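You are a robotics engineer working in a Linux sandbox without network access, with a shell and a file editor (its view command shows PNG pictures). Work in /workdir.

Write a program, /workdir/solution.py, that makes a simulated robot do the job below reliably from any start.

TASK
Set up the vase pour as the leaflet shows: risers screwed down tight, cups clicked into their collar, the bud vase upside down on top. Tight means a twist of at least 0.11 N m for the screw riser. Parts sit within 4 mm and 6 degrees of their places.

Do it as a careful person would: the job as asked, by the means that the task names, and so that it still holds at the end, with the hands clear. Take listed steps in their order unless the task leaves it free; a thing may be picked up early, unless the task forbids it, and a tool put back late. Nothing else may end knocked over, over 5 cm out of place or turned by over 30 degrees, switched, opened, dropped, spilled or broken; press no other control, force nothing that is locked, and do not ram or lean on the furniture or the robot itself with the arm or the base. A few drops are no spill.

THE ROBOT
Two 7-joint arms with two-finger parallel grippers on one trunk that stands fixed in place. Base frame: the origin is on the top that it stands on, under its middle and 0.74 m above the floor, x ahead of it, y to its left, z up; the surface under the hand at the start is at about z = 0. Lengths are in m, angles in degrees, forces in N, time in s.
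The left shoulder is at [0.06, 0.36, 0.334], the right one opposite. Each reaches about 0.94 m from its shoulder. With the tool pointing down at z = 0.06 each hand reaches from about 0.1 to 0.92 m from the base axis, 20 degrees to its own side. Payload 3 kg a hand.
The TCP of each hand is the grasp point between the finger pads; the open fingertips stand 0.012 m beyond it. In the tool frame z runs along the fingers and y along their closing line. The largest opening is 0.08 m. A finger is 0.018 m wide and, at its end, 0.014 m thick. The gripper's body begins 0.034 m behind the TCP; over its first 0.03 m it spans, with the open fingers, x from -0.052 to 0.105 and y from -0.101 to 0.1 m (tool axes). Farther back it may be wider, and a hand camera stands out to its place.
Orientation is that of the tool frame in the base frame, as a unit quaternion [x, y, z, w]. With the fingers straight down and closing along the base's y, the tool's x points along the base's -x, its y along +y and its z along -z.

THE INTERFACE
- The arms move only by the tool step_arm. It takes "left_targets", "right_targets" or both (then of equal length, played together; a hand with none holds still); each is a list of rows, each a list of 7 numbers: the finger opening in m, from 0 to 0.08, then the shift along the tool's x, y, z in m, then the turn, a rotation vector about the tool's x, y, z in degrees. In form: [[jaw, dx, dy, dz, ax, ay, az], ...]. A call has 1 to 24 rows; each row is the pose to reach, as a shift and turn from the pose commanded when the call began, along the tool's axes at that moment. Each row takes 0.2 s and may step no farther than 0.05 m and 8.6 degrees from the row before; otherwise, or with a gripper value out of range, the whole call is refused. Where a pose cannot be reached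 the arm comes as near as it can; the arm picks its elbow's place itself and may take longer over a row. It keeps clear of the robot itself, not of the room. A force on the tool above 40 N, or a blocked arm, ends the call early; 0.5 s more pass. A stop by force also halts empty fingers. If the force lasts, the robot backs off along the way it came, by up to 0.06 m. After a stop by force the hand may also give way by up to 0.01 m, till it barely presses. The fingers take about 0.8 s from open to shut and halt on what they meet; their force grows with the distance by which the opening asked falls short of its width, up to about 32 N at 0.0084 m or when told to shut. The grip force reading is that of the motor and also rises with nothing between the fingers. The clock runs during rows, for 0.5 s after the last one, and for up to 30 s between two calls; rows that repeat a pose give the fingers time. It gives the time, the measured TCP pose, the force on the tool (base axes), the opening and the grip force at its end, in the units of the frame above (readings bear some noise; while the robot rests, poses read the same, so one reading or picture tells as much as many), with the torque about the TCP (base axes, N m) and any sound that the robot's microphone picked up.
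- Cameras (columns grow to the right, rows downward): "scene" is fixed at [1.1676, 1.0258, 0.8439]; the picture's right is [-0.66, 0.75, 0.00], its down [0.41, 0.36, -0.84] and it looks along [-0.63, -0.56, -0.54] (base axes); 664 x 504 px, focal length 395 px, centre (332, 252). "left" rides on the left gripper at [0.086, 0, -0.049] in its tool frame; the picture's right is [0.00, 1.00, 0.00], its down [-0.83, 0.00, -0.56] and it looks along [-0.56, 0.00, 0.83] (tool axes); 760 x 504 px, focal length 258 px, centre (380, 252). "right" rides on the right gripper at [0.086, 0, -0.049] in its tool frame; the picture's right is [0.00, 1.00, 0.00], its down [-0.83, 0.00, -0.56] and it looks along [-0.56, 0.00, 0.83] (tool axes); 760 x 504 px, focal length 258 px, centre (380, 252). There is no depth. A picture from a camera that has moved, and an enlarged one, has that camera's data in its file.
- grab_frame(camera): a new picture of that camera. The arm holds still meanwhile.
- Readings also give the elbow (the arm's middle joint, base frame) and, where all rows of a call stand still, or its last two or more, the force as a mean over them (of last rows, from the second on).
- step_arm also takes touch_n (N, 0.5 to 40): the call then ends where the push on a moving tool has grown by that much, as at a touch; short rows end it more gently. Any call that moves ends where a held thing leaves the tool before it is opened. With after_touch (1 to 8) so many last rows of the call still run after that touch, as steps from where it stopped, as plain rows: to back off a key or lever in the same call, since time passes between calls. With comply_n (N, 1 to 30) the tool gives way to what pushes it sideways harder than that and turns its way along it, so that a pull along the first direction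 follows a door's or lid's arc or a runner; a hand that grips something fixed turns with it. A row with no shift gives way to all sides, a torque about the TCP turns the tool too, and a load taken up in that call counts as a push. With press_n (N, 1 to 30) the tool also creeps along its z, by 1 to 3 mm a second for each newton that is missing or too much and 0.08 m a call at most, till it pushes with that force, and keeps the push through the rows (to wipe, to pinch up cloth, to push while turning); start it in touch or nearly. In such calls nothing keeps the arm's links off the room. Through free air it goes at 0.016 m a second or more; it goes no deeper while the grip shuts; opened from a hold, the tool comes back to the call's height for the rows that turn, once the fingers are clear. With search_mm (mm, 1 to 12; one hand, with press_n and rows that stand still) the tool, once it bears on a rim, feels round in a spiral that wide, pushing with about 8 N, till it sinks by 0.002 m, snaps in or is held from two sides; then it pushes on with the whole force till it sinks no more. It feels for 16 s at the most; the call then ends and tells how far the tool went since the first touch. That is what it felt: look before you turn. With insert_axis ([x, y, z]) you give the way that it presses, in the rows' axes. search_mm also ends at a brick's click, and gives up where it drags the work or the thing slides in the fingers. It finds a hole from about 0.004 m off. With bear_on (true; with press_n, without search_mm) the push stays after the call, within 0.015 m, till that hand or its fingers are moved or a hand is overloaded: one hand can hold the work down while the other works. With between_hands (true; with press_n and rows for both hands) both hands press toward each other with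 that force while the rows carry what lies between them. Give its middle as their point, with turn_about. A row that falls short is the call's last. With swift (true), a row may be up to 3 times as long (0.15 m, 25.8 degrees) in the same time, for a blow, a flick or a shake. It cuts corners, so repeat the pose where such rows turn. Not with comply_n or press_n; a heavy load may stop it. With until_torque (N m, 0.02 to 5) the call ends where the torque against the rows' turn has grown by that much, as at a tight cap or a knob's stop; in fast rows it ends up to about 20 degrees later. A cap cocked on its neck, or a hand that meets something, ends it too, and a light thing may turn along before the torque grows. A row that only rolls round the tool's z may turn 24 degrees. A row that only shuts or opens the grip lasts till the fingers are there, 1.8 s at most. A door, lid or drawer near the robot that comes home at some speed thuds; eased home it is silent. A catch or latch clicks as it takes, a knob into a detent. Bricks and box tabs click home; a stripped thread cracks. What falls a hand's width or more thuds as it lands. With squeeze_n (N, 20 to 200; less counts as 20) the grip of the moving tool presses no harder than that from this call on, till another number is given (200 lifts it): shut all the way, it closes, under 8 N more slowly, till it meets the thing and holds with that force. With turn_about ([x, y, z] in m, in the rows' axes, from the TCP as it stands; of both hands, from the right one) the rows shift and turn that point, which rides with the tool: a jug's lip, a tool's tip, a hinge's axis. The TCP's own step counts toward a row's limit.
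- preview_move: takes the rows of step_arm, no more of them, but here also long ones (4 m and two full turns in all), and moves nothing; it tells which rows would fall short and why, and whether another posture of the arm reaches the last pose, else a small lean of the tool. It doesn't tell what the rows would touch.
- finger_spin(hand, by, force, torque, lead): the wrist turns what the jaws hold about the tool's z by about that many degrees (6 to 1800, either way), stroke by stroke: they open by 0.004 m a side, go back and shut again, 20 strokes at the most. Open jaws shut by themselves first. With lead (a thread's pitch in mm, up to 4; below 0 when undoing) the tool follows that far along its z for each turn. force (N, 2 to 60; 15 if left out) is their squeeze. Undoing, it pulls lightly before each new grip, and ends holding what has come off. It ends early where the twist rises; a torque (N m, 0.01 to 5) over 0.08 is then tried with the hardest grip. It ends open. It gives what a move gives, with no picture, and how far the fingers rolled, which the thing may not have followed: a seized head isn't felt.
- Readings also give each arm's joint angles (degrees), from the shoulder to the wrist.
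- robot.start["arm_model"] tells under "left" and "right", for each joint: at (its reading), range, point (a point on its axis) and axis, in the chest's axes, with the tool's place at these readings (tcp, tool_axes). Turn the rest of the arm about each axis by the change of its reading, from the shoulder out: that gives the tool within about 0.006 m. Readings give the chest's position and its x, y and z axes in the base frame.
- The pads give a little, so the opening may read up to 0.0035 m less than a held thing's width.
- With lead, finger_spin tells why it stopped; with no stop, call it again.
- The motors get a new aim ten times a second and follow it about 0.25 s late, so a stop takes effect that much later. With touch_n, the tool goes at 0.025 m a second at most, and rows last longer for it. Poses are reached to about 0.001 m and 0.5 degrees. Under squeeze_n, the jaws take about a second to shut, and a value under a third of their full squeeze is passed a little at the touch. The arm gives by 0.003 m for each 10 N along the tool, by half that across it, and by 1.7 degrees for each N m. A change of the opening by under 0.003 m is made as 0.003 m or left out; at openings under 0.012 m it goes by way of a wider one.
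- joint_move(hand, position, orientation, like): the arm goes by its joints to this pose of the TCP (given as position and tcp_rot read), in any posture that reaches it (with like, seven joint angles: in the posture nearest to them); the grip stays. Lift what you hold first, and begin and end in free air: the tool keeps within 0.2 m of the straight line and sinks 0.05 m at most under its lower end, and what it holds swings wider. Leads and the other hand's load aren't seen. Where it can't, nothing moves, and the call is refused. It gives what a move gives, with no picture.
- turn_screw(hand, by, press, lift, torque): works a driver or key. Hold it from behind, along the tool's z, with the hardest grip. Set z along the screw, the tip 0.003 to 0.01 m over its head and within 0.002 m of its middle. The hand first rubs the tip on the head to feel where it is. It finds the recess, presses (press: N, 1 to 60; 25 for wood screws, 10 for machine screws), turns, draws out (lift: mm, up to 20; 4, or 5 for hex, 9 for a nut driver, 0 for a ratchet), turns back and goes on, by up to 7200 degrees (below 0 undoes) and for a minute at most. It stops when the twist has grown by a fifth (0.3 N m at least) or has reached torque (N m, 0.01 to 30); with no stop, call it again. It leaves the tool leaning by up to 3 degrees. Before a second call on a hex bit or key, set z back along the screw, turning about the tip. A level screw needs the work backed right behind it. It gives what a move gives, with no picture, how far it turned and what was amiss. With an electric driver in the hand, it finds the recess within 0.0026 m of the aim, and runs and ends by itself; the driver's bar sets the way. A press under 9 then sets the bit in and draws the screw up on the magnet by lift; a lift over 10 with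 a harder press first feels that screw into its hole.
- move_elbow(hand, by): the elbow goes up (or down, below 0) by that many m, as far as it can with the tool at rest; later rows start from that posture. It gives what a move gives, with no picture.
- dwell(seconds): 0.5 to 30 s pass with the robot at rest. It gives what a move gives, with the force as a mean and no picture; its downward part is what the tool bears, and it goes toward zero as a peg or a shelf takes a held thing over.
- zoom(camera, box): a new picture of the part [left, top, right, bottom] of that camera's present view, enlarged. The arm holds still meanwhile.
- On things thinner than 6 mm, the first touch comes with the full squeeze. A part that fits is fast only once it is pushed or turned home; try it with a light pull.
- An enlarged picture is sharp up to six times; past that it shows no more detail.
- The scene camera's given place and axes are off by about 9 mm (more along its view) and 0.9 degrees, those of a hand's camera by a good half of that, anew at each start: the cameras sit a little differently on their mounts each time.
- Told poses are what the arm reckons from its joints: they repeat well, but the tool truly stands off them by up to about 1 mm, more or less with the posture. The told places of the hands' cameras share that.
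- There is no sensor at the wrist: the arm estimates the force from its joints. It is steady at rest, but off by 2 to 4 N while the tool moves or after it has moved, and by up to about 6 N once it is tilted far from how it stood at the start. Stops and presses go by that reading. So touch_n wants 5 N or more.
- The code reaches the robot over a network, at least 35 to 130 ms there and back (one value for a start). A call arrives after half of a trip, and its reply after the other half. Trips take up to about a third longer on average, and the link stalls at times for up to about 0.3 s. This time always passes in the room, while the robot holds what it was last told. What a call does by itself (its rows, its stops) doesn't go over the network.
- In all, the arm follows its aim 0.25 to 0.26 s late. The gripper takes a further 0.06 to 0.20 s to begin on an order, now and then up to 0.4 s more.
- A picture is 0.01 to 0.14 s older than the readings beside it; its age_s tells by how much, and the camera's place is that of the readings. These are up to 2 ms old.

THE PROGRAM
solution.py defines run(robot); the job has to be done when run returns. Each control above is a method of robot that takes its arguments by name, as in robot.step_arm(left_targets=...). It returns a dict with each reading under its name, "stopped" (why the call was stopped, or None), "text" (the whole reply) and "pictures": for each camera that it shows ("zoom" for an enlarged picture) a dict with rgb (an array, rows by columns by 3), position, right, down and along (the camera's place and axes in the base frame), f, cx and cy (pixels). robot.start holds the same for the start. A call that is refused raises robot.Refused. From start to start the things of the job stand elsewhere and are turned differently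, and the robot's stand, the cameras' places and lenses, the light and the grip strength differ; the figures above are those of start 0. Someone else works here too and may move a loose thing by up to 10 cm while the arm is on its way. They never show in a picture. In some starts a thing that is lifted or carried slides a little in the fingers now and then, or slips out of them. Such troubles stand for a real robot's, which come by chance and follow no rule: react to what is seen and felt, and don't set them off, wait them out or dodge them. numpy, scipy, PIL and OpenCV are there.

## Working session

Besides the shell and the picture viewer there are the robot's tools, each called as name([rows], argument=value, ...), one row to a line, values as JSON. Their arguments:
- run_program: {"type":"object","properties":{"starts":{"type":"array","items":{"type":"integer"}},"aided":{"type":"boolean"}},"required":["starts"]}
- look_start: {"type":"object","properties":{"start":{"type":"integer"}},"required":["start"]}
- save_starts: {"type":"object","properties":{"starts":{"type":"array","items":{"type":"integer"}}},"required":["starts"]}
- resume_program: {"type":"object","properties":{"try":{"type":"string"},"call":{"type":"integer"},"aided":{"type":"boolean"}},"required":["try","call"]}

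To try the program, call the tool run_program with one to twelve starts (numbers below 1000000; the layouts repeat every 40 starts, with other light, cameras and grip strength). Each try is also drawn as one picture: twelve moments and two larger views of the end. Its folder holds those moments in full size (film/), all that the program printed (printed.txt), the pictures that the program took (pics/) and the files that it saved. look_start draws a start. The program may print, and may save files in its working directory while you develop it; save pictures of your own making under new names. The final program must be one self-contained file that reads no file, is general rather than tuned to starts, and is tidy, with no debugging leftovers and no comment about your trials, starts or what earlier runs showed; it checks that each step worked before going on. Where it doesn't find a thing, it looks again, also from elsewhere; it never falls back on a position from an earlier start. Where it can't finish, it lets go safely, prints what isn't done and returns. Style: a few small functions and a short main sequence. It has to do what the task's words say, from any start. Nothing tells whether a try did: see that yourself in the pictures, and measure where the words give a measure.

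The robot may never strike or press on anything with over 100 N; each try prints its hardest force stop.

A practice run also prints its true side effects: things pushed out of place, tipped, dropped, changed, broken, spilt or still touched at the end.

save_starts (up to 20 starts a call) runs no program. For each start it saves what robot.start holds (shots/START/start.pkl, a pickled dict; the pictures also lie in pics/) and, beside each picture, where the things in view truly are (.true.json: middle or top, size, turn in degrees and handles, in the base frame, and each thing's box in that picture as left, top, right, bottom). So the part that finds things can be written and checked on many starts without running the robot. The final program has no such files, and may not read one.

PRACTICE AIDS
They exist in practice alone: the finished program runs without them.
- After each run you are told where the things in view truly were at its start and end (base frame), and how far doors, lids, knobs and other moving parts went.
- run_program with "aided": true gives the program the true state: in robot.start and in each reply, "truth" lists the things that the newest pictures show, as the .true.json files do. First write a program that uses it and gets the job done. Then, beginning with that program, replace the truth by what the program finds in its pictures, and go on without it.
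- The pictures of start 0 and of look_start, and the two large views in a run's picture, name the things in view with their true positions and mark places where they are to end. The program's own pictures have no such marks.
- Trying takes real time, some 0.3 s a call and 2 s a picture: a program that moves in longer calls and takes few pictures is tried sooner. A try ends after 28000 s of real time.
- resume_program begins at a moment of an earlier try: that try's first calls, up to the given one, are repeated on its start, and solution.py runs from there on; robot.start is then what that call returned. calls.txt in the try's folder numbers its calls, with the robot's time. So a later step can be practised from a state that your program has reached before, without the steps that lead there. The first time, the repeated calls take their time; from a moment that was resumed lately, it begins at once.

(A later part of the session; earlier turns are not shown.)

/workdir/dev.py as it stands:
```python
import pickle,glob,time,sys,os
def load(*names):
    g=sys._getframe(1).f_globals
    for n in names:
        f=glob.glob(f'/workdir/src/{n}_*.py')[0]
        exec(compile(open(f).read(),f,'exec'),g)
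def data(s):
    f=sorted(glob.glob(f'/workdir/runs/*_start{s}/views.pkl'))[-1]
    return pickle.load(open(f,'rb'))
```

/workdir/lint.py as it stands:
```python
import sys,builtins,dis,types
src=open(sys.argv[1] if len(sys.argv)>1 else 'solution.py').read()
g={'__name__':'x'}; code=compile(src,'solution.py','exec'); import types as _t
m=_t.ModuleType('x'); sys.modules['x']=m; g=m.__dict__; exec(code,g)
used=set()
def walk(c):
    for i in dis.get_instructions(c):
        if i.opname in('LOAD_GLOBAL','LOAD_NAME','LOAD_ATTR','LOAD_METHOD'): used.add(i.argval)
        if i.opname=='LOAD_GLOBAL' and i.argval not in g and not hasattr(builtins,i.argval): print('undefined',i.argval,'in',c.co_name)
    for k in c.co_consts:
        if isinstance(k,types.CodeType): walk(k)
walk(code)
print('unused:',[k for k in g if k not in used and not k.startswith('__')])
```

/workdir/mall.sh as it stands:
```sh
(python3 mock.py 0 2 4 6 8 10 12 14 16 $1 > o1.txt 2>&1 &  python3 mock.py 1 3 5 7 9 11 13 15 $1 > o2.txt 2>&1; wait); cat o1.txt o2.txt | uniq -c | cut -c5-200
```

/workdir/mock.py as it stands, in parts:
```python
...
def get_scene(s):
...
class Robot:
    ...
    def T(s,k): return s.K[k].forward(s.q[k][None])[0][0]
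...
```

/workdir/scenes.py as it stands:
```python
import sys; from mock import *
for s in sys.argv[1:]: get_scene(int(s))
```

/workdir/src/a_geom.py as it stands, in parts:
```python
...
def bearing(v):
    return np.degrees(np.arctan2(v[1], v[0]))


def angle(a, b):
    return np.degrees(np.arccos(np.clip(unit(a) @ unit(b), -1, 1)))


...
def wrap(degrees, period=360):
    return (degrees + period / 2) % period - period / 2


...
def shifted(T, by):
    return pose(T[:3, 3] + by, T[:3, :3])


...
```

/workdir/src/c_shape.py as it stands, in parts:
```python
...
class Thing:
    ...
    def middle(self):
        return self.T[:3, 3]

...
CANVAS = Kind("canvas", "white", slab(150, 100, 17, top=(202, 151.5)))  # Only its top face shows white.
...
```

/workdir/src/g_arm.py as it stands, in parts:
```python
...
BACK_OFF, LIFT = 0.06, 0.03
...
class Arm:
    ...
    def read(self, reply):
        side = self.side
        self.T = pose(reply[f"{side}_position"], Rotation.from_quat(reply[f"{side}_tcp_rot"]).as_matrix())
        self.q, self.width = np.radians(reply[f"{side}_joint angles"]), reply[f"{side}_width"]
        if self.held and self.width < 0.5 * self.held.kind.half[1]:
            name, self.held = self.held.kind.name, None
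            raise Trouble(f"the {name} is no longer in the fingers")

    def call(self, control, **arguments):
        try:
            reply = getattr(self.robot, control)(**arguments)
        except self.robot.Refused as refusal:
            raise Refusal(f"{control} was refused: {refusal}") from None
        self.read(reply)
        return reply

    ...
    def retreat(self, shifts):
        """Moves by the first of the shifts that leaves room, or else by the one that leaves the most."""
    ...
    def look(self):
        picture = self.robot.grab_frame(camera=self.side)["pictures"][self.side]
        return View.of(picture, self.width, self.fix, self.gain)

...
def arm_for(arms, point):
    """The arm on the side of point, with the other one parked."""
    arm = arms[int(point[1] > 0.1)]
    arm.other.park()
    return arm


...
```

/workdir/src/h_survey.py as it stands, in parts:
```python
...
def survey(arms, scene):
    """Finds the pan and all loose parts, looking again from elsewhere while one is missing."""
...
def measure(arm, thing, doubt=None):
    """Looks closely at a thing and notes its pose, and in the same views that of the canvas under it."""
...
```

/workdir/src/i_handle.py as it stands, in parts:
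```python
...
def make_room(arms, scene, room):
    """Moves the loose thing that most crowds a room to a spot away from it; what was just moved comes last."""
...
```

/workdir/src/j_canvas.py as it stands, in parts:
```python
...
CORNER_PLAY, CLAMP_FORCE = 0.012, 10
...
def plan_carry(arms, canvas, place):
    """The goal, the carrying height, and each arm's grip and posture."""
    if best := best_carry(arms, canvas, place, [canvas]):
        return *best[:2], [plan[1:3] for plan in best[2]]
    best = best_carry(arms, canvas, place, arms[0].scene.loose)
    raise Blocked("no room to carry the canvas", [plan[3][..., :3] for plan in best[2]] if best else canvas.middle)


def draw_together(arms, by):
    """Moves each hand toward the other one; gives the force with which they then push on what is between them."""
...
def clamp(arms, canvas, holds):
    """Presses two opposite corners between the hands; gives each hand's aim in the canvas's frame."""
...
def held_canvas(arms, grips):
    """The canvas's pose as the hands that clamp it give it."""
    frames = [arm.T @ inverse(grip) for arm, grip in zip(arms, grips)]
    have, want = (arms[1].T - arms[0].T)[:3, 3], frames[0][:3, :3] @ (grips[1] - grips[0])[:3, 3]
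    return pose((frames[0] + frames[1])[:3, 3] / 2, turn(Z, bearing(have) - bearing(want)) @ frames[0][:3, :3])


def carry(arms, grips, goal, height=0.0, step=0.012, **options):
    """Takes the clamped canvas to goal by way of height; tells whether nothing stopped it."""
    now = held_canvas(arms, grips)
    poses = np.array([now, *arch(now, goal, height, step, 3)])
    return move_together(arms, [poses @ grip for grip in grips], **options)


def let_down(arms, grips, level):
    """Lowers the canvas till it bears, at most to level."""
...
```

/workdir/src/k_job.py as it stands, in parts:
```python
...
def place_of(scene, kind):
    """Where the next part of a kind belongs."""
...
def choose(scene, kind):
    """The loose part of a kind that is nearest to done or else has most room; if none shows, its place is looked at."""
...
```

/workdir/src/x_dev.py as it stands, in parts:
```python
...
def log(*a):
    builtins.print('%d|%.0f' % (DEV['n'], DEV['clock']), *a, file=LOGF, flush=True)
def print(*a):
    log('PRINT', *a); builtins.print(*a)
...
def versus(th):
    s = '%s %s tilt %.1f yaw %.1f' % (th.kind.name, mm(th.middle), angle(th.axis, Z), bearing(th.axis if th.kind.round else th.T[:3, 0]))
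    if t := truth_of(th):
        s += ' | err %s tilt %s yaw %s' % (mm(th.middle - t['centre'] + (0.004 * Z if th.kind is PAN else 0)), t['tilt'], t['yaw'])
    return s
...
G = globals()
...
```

```bash
cd /workdir && cat mock.py build.py few.py pv.py; ls cache shots runs
```

```text
import sys,pickle,time,os,glob,types,traceback
m=types.ModuleType('sol'); sys.modules['sol']=m; G=m.__dict__
for f in sorted(glob.glob('/workdir/src/[a-w]_*.py')): exec(compile(open(f).read(),f,'exec'),G)
globals().update({k:v for k,v in G.items() if not k.startswith('__')})
from dev import data
KINDS={k.name:k for k in(RISER,SLIM,WIDE,COLLAR,VASE,LEVEL,CANVAS,PAN,BOARD,LEAFLET)}
NAMES={'screw riser':RISER,'slim cup':SLIM,'wide cup':WIDE,'cup collar':COLLAR,'bud vase':VASE,'pocket level':LEVEL,'white canvas':CANVAS}
def get_scene(s):
    fn=f'cache/scene{s}.pkl'
    if os.path.exists(fn): return pickle.load(open(fn,'rb'))
    out,truth,start=data(s); F=pickle.load(open(f'cache/fix{s}.pkl','rb'))
    sides=[[View.of(p,OPEN,*F[sd]) for sd,tag,p in out if sd==side and (tag=='sur' or (s<12 and tag=='cal' and False))] for side in('right','left')]
    sc=Scene()
    map_room(sc,sides[0]+sides[1],[View.of(p,OPEN,*F[sd]) for sd,tag,p in out if tag=='cal'])
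    find_parts(sc,sides); found=sc.loose
    for t in truth:
        k=NAMES.get(t['name'])
        if k and not any(f.kind is k and np.linalg.norm(f.middle-t['centre'])<0.008 for f in found):
            print(s,'from truth',t['name'],t['centre'],t['tilt'])
            if k is VASE: found=[f for f in found if f.kind is not k]
            found.append(Thing(k,pose(t['centre'],axes(turn(Z,t['yaw']-90)@turn(Y,t['tilt'])@Z*(-1 if k is VASE else 1)))))
    for f in found:
        if abs(f.axis[2])>0.99: f.T=pose(f.middle,axes(Z*f.axis[2],f.T[:3,0]))
    sc.loose=found
    pickle.dump(sc,open(fn,'wb')); return pickle.load(open(fn,'rb'))
class Refused(Exception): pass
class Robot:
    Refused=Refused
    def __init__(s,start):
        s.start=start; s.K={k:Chain(start,k) for k in('left','right')}; s.q={k:np.radians(start[k+'_joint angles']) for k in s.K}; s.w={k:0.08 for k in s.K}; s.t=0; s.n=0; s.pics=0
        s.start=dict(start,**s.reply())
    def T(s,k): return s.K[k].forward(s.q[k][None])[0][0]
    def reply(s,**kw):
        r={'stopped':None,'text':'snap','clock':s.t}
        for k in s.K:
            T=s.T(k); r.update({k+'_position':T[:3,3],k+'_tcp_rot':Rotation.from_matrix(T[:3,:3]).as_quat(),k+'_joint angles':np.degrees(s.q[k]),k+'_width':s.w[k],k+'_force':[0,0,0],k+'_mean force':[0,0,0],k+'_wrist_torque':[0,0,0]})
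        return dict(r,**kw)
    def step_arm(s,left_targets=None,right_targets=None,**kw):
        for k,rows in(('left',left_targets),('right',right_targets)):
            if rows:
                assert len(rows)<=24
                T0=s.T(k); P=[T0@pose(r[1:4],Rotation.from_rotvec(r[4:],degrees=True).as_matrix()) for r in rows]
                for A,B in zip([T0]+P,P):
                    assert np.linalg.norm((A-B)[:3,3])<=0.05 and Rotation.from_matrix(A[:3,:3].T@B[:3,:3]).magnitude()<=np.radians(8.6)
                    q,ok=s.K[k].solve(s.q[k][None],B,12); s.q[k]=q[0]
                    if not ok[0] or s.K[k].room(q[0])<0: print('   !! row not reached',k,s.K[k].room(q[0]))
                jaw=rows[-1][0]
                if jaw==0 and s.w[k]>0.062 or jaw==0 and not s.arms[k].held:
                    T=s.T(k); ys=np.arange(0.045,0,-0.0002); w=0
                    for th in s.scene.loose+s.scene.built[4:]:
                        d=th.distance(apply(T,ys[:,None,None]*Y+np.outer((-0.006,0.003,0.012),Z))).min(1)
                        if (d<0).any(): w=max(w,2*ys[(d<0).argmax()])
                    if not s.arms[k].held: s.w[k]=0.04 if left_targets and right_targets else w
                elif jaw>0: s.w[k]=jaw
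                n=len(rows)
        s.t+=0.6+0.2*n; s.n+=1; return s.reply()
    def joint_move(s,hand,position,orientation,like):
        q,ok=s.K[hand].solve(np.radians(like)[None],pose(position,Rotation.from_quat(orientation).as_matrix()),12); assert ok[0]
        s.q[hand]=q[0]; s.t+=2.2; s.n+=1; return s.reply()
    def finger_spin(s,hand,**kw):
        s.t+=165; s.w[hand]=0.055
        th=min(s.scene.loose,key=lambda t:np.linalg.norm(t.middle-s.T(hand)[:3,3])); pass
        return s.reply(text='twist',stopped='the twist at the wrist rose',**{'fingers rolled':2100})
    def dwell(s,seconds):
        s.t+=seconds; d=(s.T('left')-s.T('right'))[:3,3]; return s.reply(left_force=unit(d)*2*max(0,0.19-np.linalg.norm(d))*1200)
def trial(s,verbose=False):
    sc0=get_scene(s); _,_,start=data(s); R=Robot(start); R.arms={}
    def survey(arms,scene):
        for a in arms: R.arms[a.side]=a
        R.scene=scene
        if not scene.pan:
            scene.__dict__.update(sc0.__dict__); scene.cleared=np.zeros(3)
            for t in [*scene.loose,scene.pan,*scene.boards]: t.kind=KINDS[t.kind.name]
    G['survey']=survey
    def look(self): R.pics+=1; return None
    G['Arm'].look=look; G['vacated']=lambda *a:False; G['check_hold']=lambda *a:0; G['follow_pan']=lambda *a:None
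    G['refit']=lambda th,v,d=None:(th,1); G['lacks_vial']=lambda *a:False; G['outline']=lambda *a:None; G['fit']=lambda th,*a:th
    def sink(self,goal): self.slide(shifted(goal,Z*(0.012 if self.held or self.jaw==0 else 0.008)),step=0.002); return True
    G['Arm'].sink=sink
    G['let_down']=lambda arms,grips,level:G['carry'](arms,grips,shifted(G['held_canvas'](arms,grips),-Z*0.018))
    if 'pc0' not in G: G['pc0']=G['plan_carry']
    def pc(arms,c,p):
        t=time.time(); r=G['pc0'](arms,c,p); print('   carry',r[1],'turn %.0f'%wrap(bearing(r[0][:3,0])-bearing(c.T[:3,0])),[(np.round((c.T@g)[:2,3],2).tolist(),round(angle(g[:3,2],-Z)),'out' if g[2,0]<0 else 'in') for g,_ in r[2]],'t %.0f'%(time.time()-t)); return r
    G['plan_carry']=pc
    if 'pd0' not in G: G['pd0']=G['put_down']
    def pd(arm,goals):
        th=G['pd0'](arm,goals)
        if verbose: print('      put',th.kind.name,th.middle.round(3),'tilt %.0f'%angle(th.axis,Z))
        return th
    G['put_down']=pd
    if verbose:
        if 'gl0' not in G: G['gl0']=G['Arm'].glide
        def gl(self,goal,exits=()):
            top=[0]; mv=self.move
            def move(T,**k): top[0]=max(top[0],T[2,3]); mv(T,**k)
            self.move=move; t=time.time(); r=G['gl0'](self,goal,exits); del self.move; print('      glide',r,'top %.3f goal %.3f tilt %.0f t %.1f'%(top[0],goal[2,3],angle(goal[:3,2],-Z),time.time()-t)); return r
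        G['Arm'].glide=gl
        if 'pp0' not in G: G['pp0']=G['plan_pick']
        def pp(arm,thing,goals,depth):
            t=time.time(); r=G['pp0'](arm,thing,goals,depth); T=r[1]@r[0]
            print('   pick',arm.side,thing.kind.name,np.round(thing.middle,3),'tilt %.0f'%angle(thing.axis,Z),'tool tilt %.0f'%angle(T[:3,2],-Z),'cam z %.2f'%T[2,0],'pitch %.0f'%angle(r[0][:3,2],-Z),'t %.1f'%(time.time()-t)); return r
        G['plan_pick']=pp
    t=time.time(); G['run'](R); print(s,'sim %.0f s, calls %d, pics %d, cpu %.0f'%(R.t,R.n,R.pics,time.time()-t),'built',len(R.scene.built),flush=True)
if __name__=='__main__':
    for s in [a for a in sys.argv[1:] if a!='-v']:
        try: trial(int(s),'-v' in sys.argv)
        except Exception: traceback.print_exc()
# usage: build.py final | build.py [last [statefile]] [extra=..]
import sys,glob,base64,subprocess
src=''.join(open(f).read() for f in sorted(glob.glob('/workdir/src/[a-w]_*.py')))
a=[x for x in sys.argv[1:] if '=' not in x]; o=dict(x.split('=') for x in sys.argv[1:] if '=' in x)
if a[:1]!=['final']:
    last=int(a[0]) if a else 99
    state=base64.b64encode(open(a[1],'rb').read()).decode() if len(a)>1 else ''
    src+=open('/workdir/src/x_dev.py').read()+f"LAST, STATE = {last}, {state!r}\n"
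    if 'extra' in o: src+=open(o['extra']).read()
open('/workdir/solution.py','w').write(src)
subprocess.run('cd /tmp; python3 /workdir/lint.py /workdir/solution.py',shell=True)
TRIES = 3
# helpers: views from a run's saved pictures
from dev import *
load('a','b','c','d','e','f','g','h','i','j','k')
import json
from PIL import Image
exec('def draw'+open('tv.py').read().split('def draw')[1])
KINDS={k.name:k for k in(RISER,SLIM,WIDE,COLLAR,VASE,LEVEL,CANVAS,PAN,BOARD,LEAFLET)}
def state(d): return pickle.load(open(sorted(glob.glob(d+'/state_*'),key=lambda f:int(f.split('call')[-1][:-4]))[0],'rb'))
def pics(d): return sorted((f for f in glob.glob(d+'/pics/*_*.png') if 'scene' not in f and '/000_' not in f),key=lambda f:int(f.split('/')[-1].split('_')[0]))
def view(f,st,jaw=0.08):
    j=json.load(open(f[:-4]+'.json')); j=j.get('camera',j) if isinstance(j.get('camera'),dict) else j
    j['rgb']=np.array(Image.open(f).convert('RGB')); return View.of(j,jaw,*st['cam'][1 if 'left' in f else 0])
def world(d,step,s):
    st=pickle.load(open(glob.glob(f'{d}/state_{step}_*')[0],'rb')); sc=Scene(); sc.pan,sc.desk=Thing(PAN,st['pan']),st['desk']
    for k in('fixed','boards','built','loose'): setattr(sc,k,[Thing(KINDS[n],T) if n in KINDS else cuboid((0,0,0),2*h,T) for n,T,h in st[k]])
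    class R: start=pickle.load(open(f'shots/{s}/start.pkl','rb'))
    arms=[Arm(R,k,sc) for k in('right','left')]; arms[0].other,arms[1].other=arms[::-1]
    return arms,sc
import re
def grabs(d):
    """DEV call number -> picture file"""
    log=open(d+'/log.txt').read(); refused=[int(m) for m in re.findall(r'^(\d+)\|\d+ +REFUSED',log,re.M)]
    calls=[int(l.split()[0]) for l in open(d+'/calls.txt') if 'grab_frame' in l]
    if not any('refused' in l for l in open(d+'/calls.txt')):
        out=[]
        for c in calls:
            for r in refused: c+= c>=r
            out.append(c)
        calls=out
    return dict(zip(calls,pics(d)))
def refits(pat,name=None):
    """close looks: (label, kind, estimate middle, truth middle, true tilt, true yaw, views)"""
    R=[]
    for d in sorted(glob.glob('runs/'+pat)):
        g=grabs(d); st=state(d); cs=sorted(g)
        for m in re.finditer(r'^(\d+)\|\d+ refit (.*?) \[(.*?)\] tilt (\S+) yaw (\S+) \| err \[(.*?)\] tilt (\S+) yaw (\S+) sup (\S+)',open(d+'/log.txt').read(),re.M):
            if name and m[2]!=name: continue
            n=int(m[1]); est=np.array(m[3].split(),float)/1000; tr=est-np.array(m[6].split(),float)/1000
            cc=[c for c in cs if c<=n][-2:]
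            R.append(dict(label=f'{d[5:]}:{n}',kind=KINDS[m[2]],est=est,tilt=float(m[4]),yaw=float(m[5]),truth=tr,ttilt=float(m[7]),tyaw=float(m[8]),sup=float(m[9]),views=[view(g[c],st) for c in cc]))
    return R
cache:
canv.pkl
fix0.pkl
fix1.pkl
fix10.pkl
fix11.pkl
fix12.pkl
fix13.pkl
fix14.pkl
fix15.pkl
fix16.pkl
fix2.pkl
fix3.pkl
fix4.pkl
fix5.pkl
fix6.pkl
fix7.pkl
fix8.pkl
fix9.pkl
scene0.pkl
scene1.pkl
scene10.pkl
scene11.pkl
scene12.pkl
scene13.pkl
scene14.pkl
scene15.pkl
scene16.pkl
scene2.pkl
scene3.pkl
scene4.pkl
scene5.pkl
scene6.pkl
scene7.pkl
scene8.pkl
scene9.pkl

runs:
002_start0
003_start0
003_start1
003_start2
004_start0
004_start1
004_start2
004_start3
005_start2
006_start3
007_start1
007_start4
007_start9
008_start1
008_start4
008_start9
009_start9
010_start9
011_start9
012_start0
012_start1
012_start10
012_start11
012_start2
012_start3
012_start4
012_start5
012_start6
012_start7
012_start8
012_start9
013_start12
013_start13
013_start14
013_start15
013_start16
013_start17
013_start18
013_start19
014_start12
014_start13
014_start14
014_start15
014_start16
015_start0
015_start14
016_start0
016_start14
017_start0
017_start1
017_start12
017_start14
018_start7
019_start0
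019_start1
019_start12
019_start15
019_start16
019_start2
019_start3
019_start4
019_start5
019_start6
019_start7
019_start9
020_start12
020_start2
021_start12
022_start0
022_start1
022_start12
022_start2
022_start3
022_start4
022_start5
022_start6
023_start1
023_start2
023_start7
023_start9

shots:
0
1
10
11
12
13
14
15
16
17
18
19
2
3
4
5
6
7
8
9
```

```bash
cd /workdir && mkdir -p cache/old && mv cache/scene*.pkl cache/old/ && cat dev.py && (time (python3 scenes.py 0 2 4 6 8 10 12 14 16 > o1.txt 2>&1 & python3 scenes.py 1 3 5 7 9 11 13 15 > o2.txt 2>&1; wait)); cat o1.txt o2.txt | cut -c1-200
```

```text
import pickle,glob,time,sys,os
def load(*names):
    g=sys._getframe(1).f_globals
    for n in names:
        f=glob.glob(f'/workdir/src/{n}_*.py')[0]
        exec(compile(open(f).read(),f,'exec'),g)
def data(s):
    f=sorted(glob.glob(f'/workdir/runs/*_start{s}/views.pkl'))[-1]
    return pickle.load(open(f,'rb'))
1 from truth bud vase [0.334, 0.379, 0.061] 0
5 from truth wide cup [0.329, 0.37, 0.038] 0
real	1m8.090s
user	2m10.619s
sys	0m1.150s
```

```bash
cd /workdir && cat > t38.py <<'E'
from mock import *
for s in range(17):
    sc=get_scene(s); _,truth,_=data(s)
    c=[t for t in sc.loose if t.kind.name=='canvas'][0]; t=[t for t in truth if t['name']=='white canvas'][0]
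    print(s,np.round((c.middle-t['centre'])*1000,1),'tilt %.1f'%angle(c.axis,Z),'dyaw %.1f'%wrap(bearing(c.T[:3,0])-t['yaw'],180), np.round(t['centre'],3), len(sc.loose))
E
python3 t38.py; time bash mall.sh
```

```text
0 [-0.4  1.9 -0.8] tilt 0.0 dyaw 0.2 [0.583 0.303 0.045] 10
1 [ 0.6  0.2 -0.5] tilt 0.0 dyaw -0.5 [0.497 0.344 0.045] 10
2 [-0.6  1.  -1.2] tilt 0.0 dyaw 0.5 [0.634 0.35  0.045] 10
3 [ 1.7 -0.2  0.4] tilt 0.0 dyaw -0.4 [0.625 0.354 0.045] 10
4 [-0.4  1.5 -0.4] tilt 0.0 dyaw -0.4 [0.639 0.385 0.045] 10
5 [ 0.6  0.4 -1. ] tilt 0.0 dyaw 0.4 [0.585 0.31  0.045] 10
6 [ 0.4 -0.3 -1.8] tilt 0.0 dyaw -0.0 [0.646 0.263 0.045] 10
7 [ 1.8  0.1 -0.4] tilt 0.0 dyaw -0.5 [0.633 0.35  0.045] 10
8 [ 0.5 -1.3  0.5] tilt 0.0 dyaw 0.1 [0.648 0.325 0.045] 10
9 [ 0.1  0.9 -1.3] tilt 0.0 dyaw -0.5 [0.635 0.353 0.045] 10
10 [ 0.5  0.3 -1. ] tilt 0.0 dyaw 0.4 [0.582 0.31  0.045] 10
11 [0.5 0.1 0.1] tilt 0.0 dyaw 0.4 [0.552 0.257 0.045] 10
12 [ 0.1  1.  -0.5] tilt 0.0 dyaw 0.1 [0.591 0.313 0.045] 10
13 [-1.   0.9 -0.9] tilt 0.0 dyaw 0.0 [0.58  0.3   0.045] 10
14 [-1.3 -0.7 -0.2] tilt 0.0 dyaw -0.5 [0.638 0.252 0.045] 10
15 [-0.2 -0.2 -0.5] tilt 0.0 dyaw 0.4 [0.647 0.242 0.045] 10
16 [ 0.6  1.  -1.2] tilt 0.0 dyaw -0.0 [0.651 0.228 0.045] 10
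  5 Setback: no room to handle the riser
  1 Setback: nothing can be moved out of the way
  1 Setback: no room to handle the riser
  1 Setback: nothing can be moved out of the way
  1 Setback: no room to handle the riser
  1 Not done: riser, riser, canvas, level, wide cup, collar, slim cup, vase
  1 0 sim 706 s, calls 195, pics 106, cpu 22 built 2
  9 Setback: no room to handle the riser
  1 Not done: riser, riser, canvas, level, wide cup, collar, slim cup, vase
  1 2 sim 898 s, calls 294, pics 168, cpu 35 built 2
  7 Setback: no room to handle the riser
  1 Setback: nothing can be moved out of the way
  1 Setback: no room to handle the riser
  1 Setback: nothing can be moved out of the way
  1 Setback: no room to handle the riser
  1 Setback: nothing can be moved out of the way
  1 Not done: riser, riser, riser, canvas, level, wide cup, collar, slim cup, vase
  1 4 sim 553 s, calls 197, pics 130, cpu 27 built 1
  5 Setback: no room to handle the riser
  1 Setback: nothing can be moved out of the way
  1 Setback: no room to handle the riser
  1 Setback: nothing can be moved out of the way
  1 Setback: no room to handle the riser
  1 Not done: riser, canvas, level, wide cup, collar, slim cup, vase
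  1 6 sim 857 s, calls 192, pics 98, cpu 21 built 3
  5 Setback: no room to handle the riser
  1 Setback: nothing can be moved out of the way
  1 Setback: no room to handle the riser
  1 Setback: nothing can be moved out of the way
  1 Setback: no room to handle the riser
  1 Not done: riser, riser, canvas, level, wide cup, collar, slim cup, vase
  1 8 sim 691 s, calls 189, pics 106, cpu 21 built 2
  4 Setback: no room to handle the riser
  1 Setback: nothing can be moved out of the way
  1 Setback: no room to handle the riser
  1 Setback: nothing can be moved out of the way
  1 Setback: no room to handle the riser
  1 Setback: nothing can be moved out of the way
  1 Setback: no room to handle the riser
  1 Not done: riser, canvas, level, wide cup, collar, slim cup, vase
  1 10 sim 883 s, calls 203, pics 104, cpu 18 built 3
  9 Setback: no room to handle the riser
  1 Not done: riser, riser, riser, canvas, level, wide cup, collar, slim cup, vase
  1 12 sim 665 s, calls 255, pics 158, cpu 32 built 1
  1    carry 0.09 turn 90 [([0.58, 0.17], 15, 'out'), ([0.69, 0.33], 15, 'out')] t 3
  1 14 sim 1162 s, calls 271, pics 90, cpu 24 built 10
 10 Setback: no room to handle the riser
  1 Not done: riser, riser, riser, canvas, level, wide cup, collar, slim cup, vase
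  1 16 sim 663 s, calls 259, pics 158, cpu 33 built 1
  1    carry 0.115 turn 105 [([0.44, 0.27], 5, 'out'), ([0.55, 0.42], 15, 'out')] t 6
  1 1 sim 1166 s, calls 267, pics 90, cpu 23 built 10
  6 Setback: no room to handle the riser
  1 Setback: no free spot for the slim cup
  1 Setback: no room to handle the riser
  1 Setback: no free spot for the slim cup
  1 Setback: no room to handle the riser
  1 Not done: riser, riser, riser, canvas, level, wide cup, collar, slim cup, vase
  1 3 sim 458 s, calls 152, pics 90, cpu 18 built 1
  1    carry 0.09 turn 74 [([0.53, 0.23], 15, 'out'), ([0.64, 0.39], 15, 'out')] t 4
  1 5 sim 1173 s, calls 274, pics 90, cpu 26 built 10
  5 Setback: no room to handle the riser
  1 Setback: nothing can be moved out of the way
  1 Setback: no room to handle the riser
  1 Setback: nothing can be moved out of the way
  1 Setback: no room to handle the riser
  1 Not done: riser, riser, canvas, level, wide cup, collar, slim cup, vase
  1 7 sim 689 s, calls 188, pics 110, cpu 23 built 2
  7 Setback: no room to handle the riser
  1 Setback: nothing can be moved out of the way
  1 Setback: no room to handle the riser
  1 Setback: nothing can be moved out of the way
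  1 Not done: riser, riser, riser, canvas, level, wide cup, collar, slim cup, vase
  1 9 sim 510 s, calls 175, pics 112, cpu 25 built 1
  2 Setback: no room to handle the riser
  1 Setback: no free spot for the slim cup
  1 Setback: no room to handle the riser
  1 Setback: no free spot for the slim cup
  3 Setback: no room to handle the riser
  1 Setback: nothing can be moved out of the way
  1 Setback: no room to handle the riser
  1 Setback: nothing can be moved out of the way
  1 Setback: no room to handle the riser
  1 Setback: nothing can be moved out of the way
  1 Setback: no room to handle the riser
  1 Setback: nothing can be moved out of the way
  1 Not done: riser, canvas, level, wide cup, collar, slim cup, vase
  1 11 sim 949 s, calls 233, pics 134, cpu 26 built 3
  1 Setback: no room to carry the canvas
  1    carry 0.09 turn 102 [([0.53, 0.22], 15, 'out'), ([0.63, 0.38], 15, 'out')] t 5
  1 13 sim 1221 s, calls 296, pics 100, cpu 41 built 10
  9 Setback: no room to handle the riser
  1 Not done: riser, riser, riser, canvas, level, wide cup, collar, slim cup, vase
  1 15 sim 600 s, calls 231, pics 132, cpu 28 built 1
real	3m53.216s
user	7m20.136s
sys	0m0.709s
```

```bash
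cd /workdir && cat > t39.py <<'E'
from mock import *
for s in (2,12,16):
    for d in ('cache/old','cache'):
        sc=pickle.load(open(f'{d}/scene{s}.pkl','rb'))
        print(s,d,[ (t.middle.round(3).tolist(),round(angle(t.axis,Z))) for t in sc.loose if t.kind.name=='riser'])
        print('    ',[(t.kind.name,t.middle.round(2).tolist(),(2*t.kind.half).round(2).tolist()) for t in sc.fixed][5:], [(t.middle.round(3).tolist()) for t in sc.boards])
E
python3 t39.py; python3 mock.py 2 -v 2>&1 | head -30
```

```text
2 cache/old [([0.523, -0.317, 0.027], 90), ([0.693, -0.244, 0.027], 89), ([0.635, -0.279, 0.033], 0), ([0.698, -0.173, 0.027], 89)]
     [('obstacle', [0.41, -0.48, 0.09], [0.15, 0.1, 0.17])] [[0.594, -0.213, 0.004], [0.584, 0.351, 0.004]]
2 cache [([0.523, -0.317, 0.027], 90), ([0.693, -0.244, 0.027], 89), ([0.635, -0.279, 0.033], 0), ([0.698, -0.173, 0.027], 89)]
     [('obstacle', [0.41, -0.48, 0.09], [0.15, 0.1, 0.17])] [[0.594, -0.213, 0.004], [0.584, 0.351, 0.004]]
12 cache/old [([0.583, -0.172, 0.027], 91), ([0.527, -0.211, 0.026], 87), ([0.599, -0.25, 0.026], 90), ([0.622, -0.333, 0.026], 90)]
     [('obstacle', [0.31, -0.51, 0.09], [0.16, 0.2, 0.17])] [[0.545, -0.278, 0.004], [0.541, 0.311, 0.004]]
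12 cache [([0.583, -0.172, 0.027], 91), ([0.527, -0.211, 0.026], 87), ([0.599, -0.25, 0.026], 90), ([0.622, -0.333, 0.026], 90)]
     [('obstacle', [0.31, -0.51, 0.09], [0.16, 0.2, 0.17])] [[0.545, -0.278, 0.004], [0.541, 0.311, 0.004]]
16 cache/old [([0.657, -0.336, 0.027], 90), ([0.761, -0.373, 0.02], 92), ([0.527, -0.225, 0.028], 88), ([0.557, -0.318, 0.027], 88)]
     [('obstacle', [0.33, -0.57, 0.09], [0.16, 0.26, 0.17])] [[0.581, -0.33, 0.004], [0.602, 0.224, 0.004]]
16 cache [([0.657, -0.336, 0.027], 90), ([0.761, -0.373, 0.02], 92), ([0.527, -0.225, 0.028], 88), ([0.557, -0.318, 0.027], 88)]
     [('obstacle', [0.33, -0.57, 0.09], [0.16, 0.26, 0.17])] [[0.581, -0.33, 0.004], [0.602, 0.224, 0.004]]
   pick right riser [ 0.635 -0.279  0.031] tilt 0 tool tilt 0 cam z -0.00 pitch 0 t 0.7
      glide True top 0.110 goal 0.073 tilt 0 t 0.1
   pick right riser [ 0.523 -0.317  0.027] tilt 90 tool tilt 53 cam z 0.80 pitch 38 t 0.8
      glide True top 0.195 goal 0.072 tilt 37 t 0.4
   pick right riser [ 0.698 -0.173  0.027] tilt 89 tool tilt 21 cam z -0.36 pitch 67 t 1.4
      glide True top 0.090 goal 0.060 tilt 60 t 0.1
      put riser [ 0.615 -0.28   0.011] tilt 0
Setback: no room to handle the riser
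   pick right level [ 0.625 -0.174  0.022] tilt 0 tool tilt 10 cam z 0.17 pitch 10 t 0.2
      glide True top 0.058 goal 0.048 tilt 10 t 0.0
      put level [ 0.63 -0.16 -0.  ] tilt 0
   pick right riser [ 0.693 -0.244  0.027] tilt 89 tool tilt 14 cam z -0.24 pitch 75 t 2.3
      glide True top 0.061 goal 0.061 tilt 59 t 0.0
      put riser [ 0.705 -0.22   0.012] tilt 0
Setback: no room to handle the riser
   pick right slim cup [ 0.51  -0.18   0.066] tilt 0 tool tilt 0 cam z -0.00 pitch 0 t 1.3
      glide True top 0.137 goal 0.127 tilt 0 t 0.0
      put slim cup [ 0.48  -0.145  0.044] tilt 0
Setback: no room to handle the riser
   pick right collar [ 0.535 -0.242  0.021] tilt 15 tool tilt 15 cam z 0.25 pitch 0 t 0.3
      glide True top 0.066 goal 0.056 tilt 0 t 0.0
      put collar [ 0.51  -0.25  -0.001] tilt 0
Setback: no room to handle the riser
   pick right slim cup [ 0.48  -0.145  0.044] tilt 0 tool tilt 0 cam z -0.00 pitch 0 t 1.1
      glide True top 0.127 goal 0.127 tilt 0 t 0.0
      put slim cup [ 0.48  -0.145  0.044] tilt 0
Setback: no room to handle the riser
   pick right slim cup [ 0.48  -0.145  0.044] tilt 0 tool tilt 0 cam z 0.00 pitch 0 t 1.1
      glide True top 0.127 goal 0.127 tilt 0 t 0.0
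      put slim cup [ 0.48  -0.145  0.044] tilt 0
```

```bash
cd /workdir && python3 - <<'E'
s=open('mock.py').read()
s=s.replace("    G['Arm'].sink=sink\n","    G['Arm'].sink=sink\n    if 'td0' not in G: G['td0']=G['touch_down']\n    G['touch_down']=lambda arm,tool,farther=0:G['td0'](arm,tool)\n")
open('mock.py','w').write(s)
E
time bash mall.sh
```

```text
  1    carry 0.09 turn 119 [([0.53, 0.23], 25, 'out'), ([0.64, 0.38], 15, 'out')] t 5
  1 0 sim 1205 s, calls 286, pics 98, cpu 27 built 10
  1    carry 0.09 turn 95 [([0.58, 0.27], 15, 'out'), ([0.69, 0.43], 15, 'out')] t 3
  1 2 sim 1226 s, calls 301, pics 106, cpu 24 built 10
  1 Setback: no room to handle the riser
  1 Setback: no room to carry the canvas
  1    carry 0.09 turn 1 [([0.59, 0.3], 25, 'out'), ([0.69, 0.47], 15, 'out')] t 6
  1 4 sim 1265 s, calls 327, pics 118, cpu 48 built 10
  1 Setback: no room to handle the riser
  1    carry 0.115 turn 74 [([0.61, 0.18], 5, 'out'), ([0.69, 0.35], 25, 'out')] t 7
  1 Setback: no room to handle the level
  1 6 sim 1236 s, calls 307, pics 112, cpu 36 built 10
  1    carry 0.115 turn 104 [([0.58, 0.25], 15, 'out'), ([0.72, 0.39], 25, 'out')] t 6
  1 8 sim 1219 s, calls 302, pics 106, cpu 27 built 10
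  1    carry 0.115 turn 76 [([0.53, 0.23], 5, 'out'), ([0.64, 0.39], 25, 'out')] t 7
  1 10 sim 1203 s, calls 294, pics 98, cpu 26 built 10
  1 Setback: no room to carry the canvas
  1    carry 0.09 turn -6 [([0.54, 0.23], 15, 'out'), ([0.64, 0.4], 25, 'out')] t 5
  1 12 sim 1253 s, calls 316, pics 116, cpu 42 built 10
  1    carry 0.09 turn 90 [([0.58, 0.17], 15, 'out'), ([0.69, 0.33], 15, 'out')] t 3
  1 14 sim 1162 s, calls 271, pics 90, cpu 25 built 10
  3 Setback: no room to handle the riser
  1    carry 0.09 turn 77 [([0.6, 0.15], 5, 'out'), ([0.7, 0.31], 15, 'out')] t 4
  1 16 sim 1365 s, calls 379, pics 152, cpu 38 built 10
  1    carry 0.115 turn 105 [([0.44, 0.27], 5, 'out'), ([0.55, 0.42], 15, 'out')] t 6
  1 1 sim 1166 s, calls 267, pics 90, cpu 23 built 10
  1 Setback: no room to handle the riser
  1 Setback: no room to carry the canvas
  1    carry 0.09 turn 1 [([0.57, 0.28], 15, 'out'), ([0.68, 0.43], 25, 'out')] t 4
  1 3 sim 1278 s, calls 332, pics 126, cpu 54 built 10
  1    carry 0.09 turn 74 [([0.53, 0.23], 15, 'out'), ([0.64, 0.39], 15, 'out')] t 4
  1 5 sim 1173 s, calls 274, pics 90, cpu 26 built 10
  1 Setback: no room to carry the canvas
  1    carry 0.09 turn 65 [([0.58, 0.27], 25, 'out'), ([0.69, 0.43], 15, 'out')] t 5
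  1 7 sim 1245 s, calls 314, pics 116, cpu 45 built 10
  1 Setback: no room to handle the riser
  1 Setback: no room to carry the canvas
  1    carry 0.09 turn 83 [([0.58, 0.27], 25, 'out'), ([0.69, 0.43], 15, 'out')] t 4
  1 9 sim 1261 s, calls 329, pics 126, cpu 43 built 10
  1 Setback: no room to handle the riser
  1    carry 0.09 turn -0 [([0.5, 0.18], 5, 'in'), ([0.61, 0.34], 25, 'out')] t 2
  1 11 sim 1252 s, calls 317, pics 116, cpu 27 built 10
  1 Setback: no room to carry the canvas
  1    carry 0.09 turn 102 [([0.53, 0.22], 15, 'out'), ([0.63, 0.38], 15, 'out')] t 5
  1 13 sim 1218 s, calls 296, pics 100, cpu 42 built 10
  3 Setback: no room to handle the riser
  1    carry 0.09 turn 2 [([0.59, 0.16], 15, 'out'), ([0.7, 0.32], 25, 'out')] t 5
  1 15 sim 1302 s, calls 345, pics 128, cpu 32 built 10
real	4m54.272s
user	9m42.178s
sys	0m1.022s
```

```bash
cd /workdir && cat > xcarry.py <<'E'
def do_next(arms, scene, trouble):
    survey(arms, scene)
    canvas = choose(scene, CANVAS)
    measure(arm_for(arms, canvas.middle), canvas)
    home = canvas.T.copy()
    for _ in range(3):
        try:
            goal, height, holds = plan_carry(arms, canvas, place_of(scene, CANVAS)); break
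        except Blocked as b:
            print(b); make_room(arms, scene, b.room)
    grips, above = clamp(arms, canvas, holds), shifted(goal, Z * 0.018)
    def report(tag):
        c = Thing(CANVAS, held_canvas(arms, grips)); arms[0].look(); arms[1].look()
        reply = arms[0].call("dwell", seconds=0.5)
        log(tag, versus(c), reply['right_force'], reply['left_force'])
    report('clamped')
    log(carry(arms, grips, above, height), carry(arms, grips, above)); report('above')
    log(carry(arms, grips, shifted(home, Z * 0.018), height)); report('back')
    let_down(arms, grips, home[2, 3] - 0.004); report('down')
    draw_together(arms, -CORNER_PLAY - 0.005)
    for arm in arms:
        arm.retreat([BACK_OFF * Z, -BACK_OFF * arm.T[:3, 2]])
    raise Enough
E
python3 build.py 99 extra=xcarry.py
```

```text
unused: []
```

run_program(starts=[1,9,11], aided=true)

```text
start 1: the program ran to its end; ended at 155 s after 87 calls; force stops 0; side effects: none; picture: runs/024_start1/film.png
truly, at the start (base frame, m): drip pan middle [0.457, 0.027, 0.014], turned -167.0 degrees; white canvas middle [0.497, 0.344, 0.045], turned 88.0 degrees; pocket level middle [0.532, -0.183, 0.023], turned -169.0 degrees; wide cup middle [0.356, 0.268, 0.047], turned -174.0 degrees; bud vase middle [0.334, 0.379, 0.061], turned 11.0 degrees; screw riser middle [0.592, -0.302, 0.026], turned 114.0 degrees; screw riser middle [0.585, -0.244, 0.032], turned 101.0 degrees; screw riser middle [0.526, -0.332, 0.032], turned 101.0 degrees; screw riser middle [0.418, -0.185, 0.026], turned 2.0 degrees; cup collar middle [0.454, -0.391, 0.021], turned -75.0 degrees; slim cup middle [0.438, -0.266, 0.026], turned 77.0 degrees; parts board middle [0.478, -0.27, 0.005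], turned 101.0 degrees; parts board middle [0.447, 0.346, 0.025], turned 88.0 degrees; leaflet middle [0.163, -0.047, 0.133], turned 88.0 degrees; paint-stained t-shirt middle [0.24, -0.535, 0.054], its own corners (two of the hem, then the upper outer ends) [[0.219, -0.629, 0.002], [0.223, -0.592, 0.001], [0.318, -0.634, 0.021], [0.256, -0.63, 0.002]], the middle of its top edge [0.239, -0.486, 0.099], 12% lying open
truly, at the end (base frame, m): drip pan middle [0.457, 0.027, 0.014], turned -167.0 degrees; white canvas middle [0.5, 0.346, 0.045], turned 89.0 degrees; pocket level middle [0.532, -0.183, 0.023], turned -169.0 degrees; wide cup middle [0.356, 0.268, 0.047], turned -174.0 degrees; bud vase middle [0.334, 0.379, 0.061], turned 11.0 degrees; screw riser middle [0.592, -0.302, 0.026], turned 114.0 degrees; screw riser middle [0.585, -0.244, 0.032], turned 101.0 degrees; screw riser middle [0.526, -0.332, 0.032], turned 101.0 degrees; screw riser middle [0.418, -0.185, 0.026], turned 2.0 degrees; cup collar middle [0.454, -0.391, 0.021], turned -75.0 degrees; slim cup middle [0.438, -0.266, 0.026], turned 77.0 degrees; parts board middle [0.447, 0.346, 0.025], turned 88.0 degrees; leaflet middle [0.163, -0.047, 0.133], turned 88.0 degrees

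start 9: the program ran to its end; ended at 190 s after 107 calls; force stops 0; side effects: none; picture: runs/024_start9/film.png
truly, at the start (base frame, m): drip pan middle [0.596, 0.05, 0.014], turned -5.0 degrees; white canvas middle [0.635, 0.353, 0.045], turned 92.0 degrees; pocket level middle [0.698, -0.162, 0.023], turned 14.0 degrees; wide cup middle [0.464, 0.488, 0.042], turned -1.0 degrees; bud vase middle [0.478, 0.24, 0.061], turned -143.0 degrees; screw riser middle [0.679, -0.296, 0.032], turned 93.0 degrees; screw riser middle [0.64, -0.243, 0.026], turned -51.0 degrees; screw riser middle [0.621, -0.314, 0.026], turned -91.0 degrees; screw riser middle [0.622, -0.104, 0.022], turned 165.0 degrees; cup collar middle [0.51, -0.349, 0.021], turned 14.0 degrees; slim cup middle [0.516, -0.225, 0.026], turned 28.0 degrees; parts board middle [0.565, -0.232, 0.005], turned 93.0 degrees; leaflet middle [0.256, 0.11, 0.133], turned 88.0 degrees; parts board middle [0.585, 0.351, 0.025], turned 92.0 degrees; paint-stained t-shirt middle [0.34, -0.485, 0.054], its own corners (two of the hem, then the upper outer ends) [[0.319, -0.579, 0.002], [0.323, -0.542, 0.001], [0.418, -0.583, 0.021], [0.356, -0.58, 0.002]], the middle of its top edge [0.339, -0.436, 0.099], 12% lying open
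truly, at the end (base frame, m): drip pan middle [0.596, 0.05, 0.014], turned -5.0 degrees; white canvas middle [0.634, 0.355, 0.045], turned 92.0 degrees; pocket level middle [0.698, -0.162, 0.023], turned 14.0 degrees; wide cup middle [0.464, 0.488, 0.042], turned -1.0 degrees; bud vase middle [0.405, 0.365, 0.052], turned -129.0 degrees; screw riser middle [0.679, -0.296, 0.032], turned 93.0 degrees; screw riser middle [0.64, -0.243, 0.026], turned -51.0 degrees; screw riser middle [0.621, -0.314, 0.026], turned -91.0 degrees; screw riser middle [0.622, -0.104, 0.022], turned 165.0 degrees; cup collar middle [0.51, -0.349, 0.021], turned 14.0 degrees; slim cup middle [0.516, -0.225, 0.026], turned 28.0 degrees; parts board middle [0.585, 0.351, 0.025], turned 92.0 degrees; leaflet middle [0.256, 0.11, 0.133], turned 88.0 degrees; parts board middle [0.4, 0.345, -0.212], turned 90.0 degrees; rake spine middle [0.475, 0.36, -0.298], turned 90.0 degrees
no room to carry the canvas

start 11: the program ran to its end; ended at 145 s after 87 calls; force stops 0; side effects: none; picture: runs/024_start11/film.png
truly, at the start (base frame, m): drip pan middle [0.504, -0.054, 0.014], turned 89.0 degrees; white canvas middle [0.552, 0.257, 0.045], turned 89.0 degrees; pocket level middle [0.646, -0.266, 0.023], turned 158.0 degrees; wide cup middle [0.414, 0.179, 0.047], turned 76.0 degrees; bud vase middle [0.415, 0.348, 0.061], turned 3.0 degrees; screw riser middle [0.676, -0.426, 0.026], turned -138.0 degrees; screw riser middle [0.638, -0.346, 0.026], turned 47.0 degrees; screw riser middle [0.503, -0.251, 0.026], turned 75.0 degrees; screw riser middle [0.515, -0.321, 0.026], turned -129.0 degrees; cup collar middle [0.466, -0.403, 0.022], turned 94.0 degrees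; slim cup middle [0.453, -0.328, 0.026], turned 50.0 degrees; parts board middle [0.537, -0.338, 0.005], turned 94.0 degrees; paint-stained t-shirt middle [0.29, -0.585, 0.054], its own corners (two of the hem, then the upper outer ends) [[0.269, -0.679, 0.002], [0.273, -0.642, 0.001], [0.368, -0.684, 0.021], [0.306, -0.68, 0.002]], the middle of its top edge [0.289, -0.536, 0.099], 12% lying open; parts board middle [0.502, 0.258, 0.025], turned 89.0 degrees
truly, at the end (base frame, m): drip pan middle [0.504, -0.054, 0.014], turned 89.0 degrees; white canvas middle [0.552, 0.258, 0.045], turned 90.0 degrees; pocket level middle [0.646, -0.266, 0.023], turned 158.0 degrees; wide cup middle [0.414, 0.179, 0.047], turned 76.0 degrees; bud vase middle [0.415, 0.348, 0.061], turned 3.0 degrees; screw riser middle [0.676, -0.426, 0.026], turned -138.0 degrees; screw riser middle [0.638, -0.346, 0.026], turned 47.0 degrees; screw riser middle [0.503, -0.251, 0.026], turned 75.0 degrees; screw riser middle [0.515, -0.321, 0.026], turned -129.0 degrees; slim cup middle [0.453, -0.328, 0.026], turned 50.0 degrees; parts board middle [0.502, 0.258, 0.025], turned 89.0 degrees; leaflet middle [0.219, -0.005, 0.133], turned 84.0 degrees; teal poured disc middle [0.465, 0.307, -0.2], turned 90.0 degrees; parts board middle [0.35, 0.245, -0.212], turned 90.0 degrees; rake spine middle [0.425, 0.26, -0.298], turned 90.0 degrees
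```

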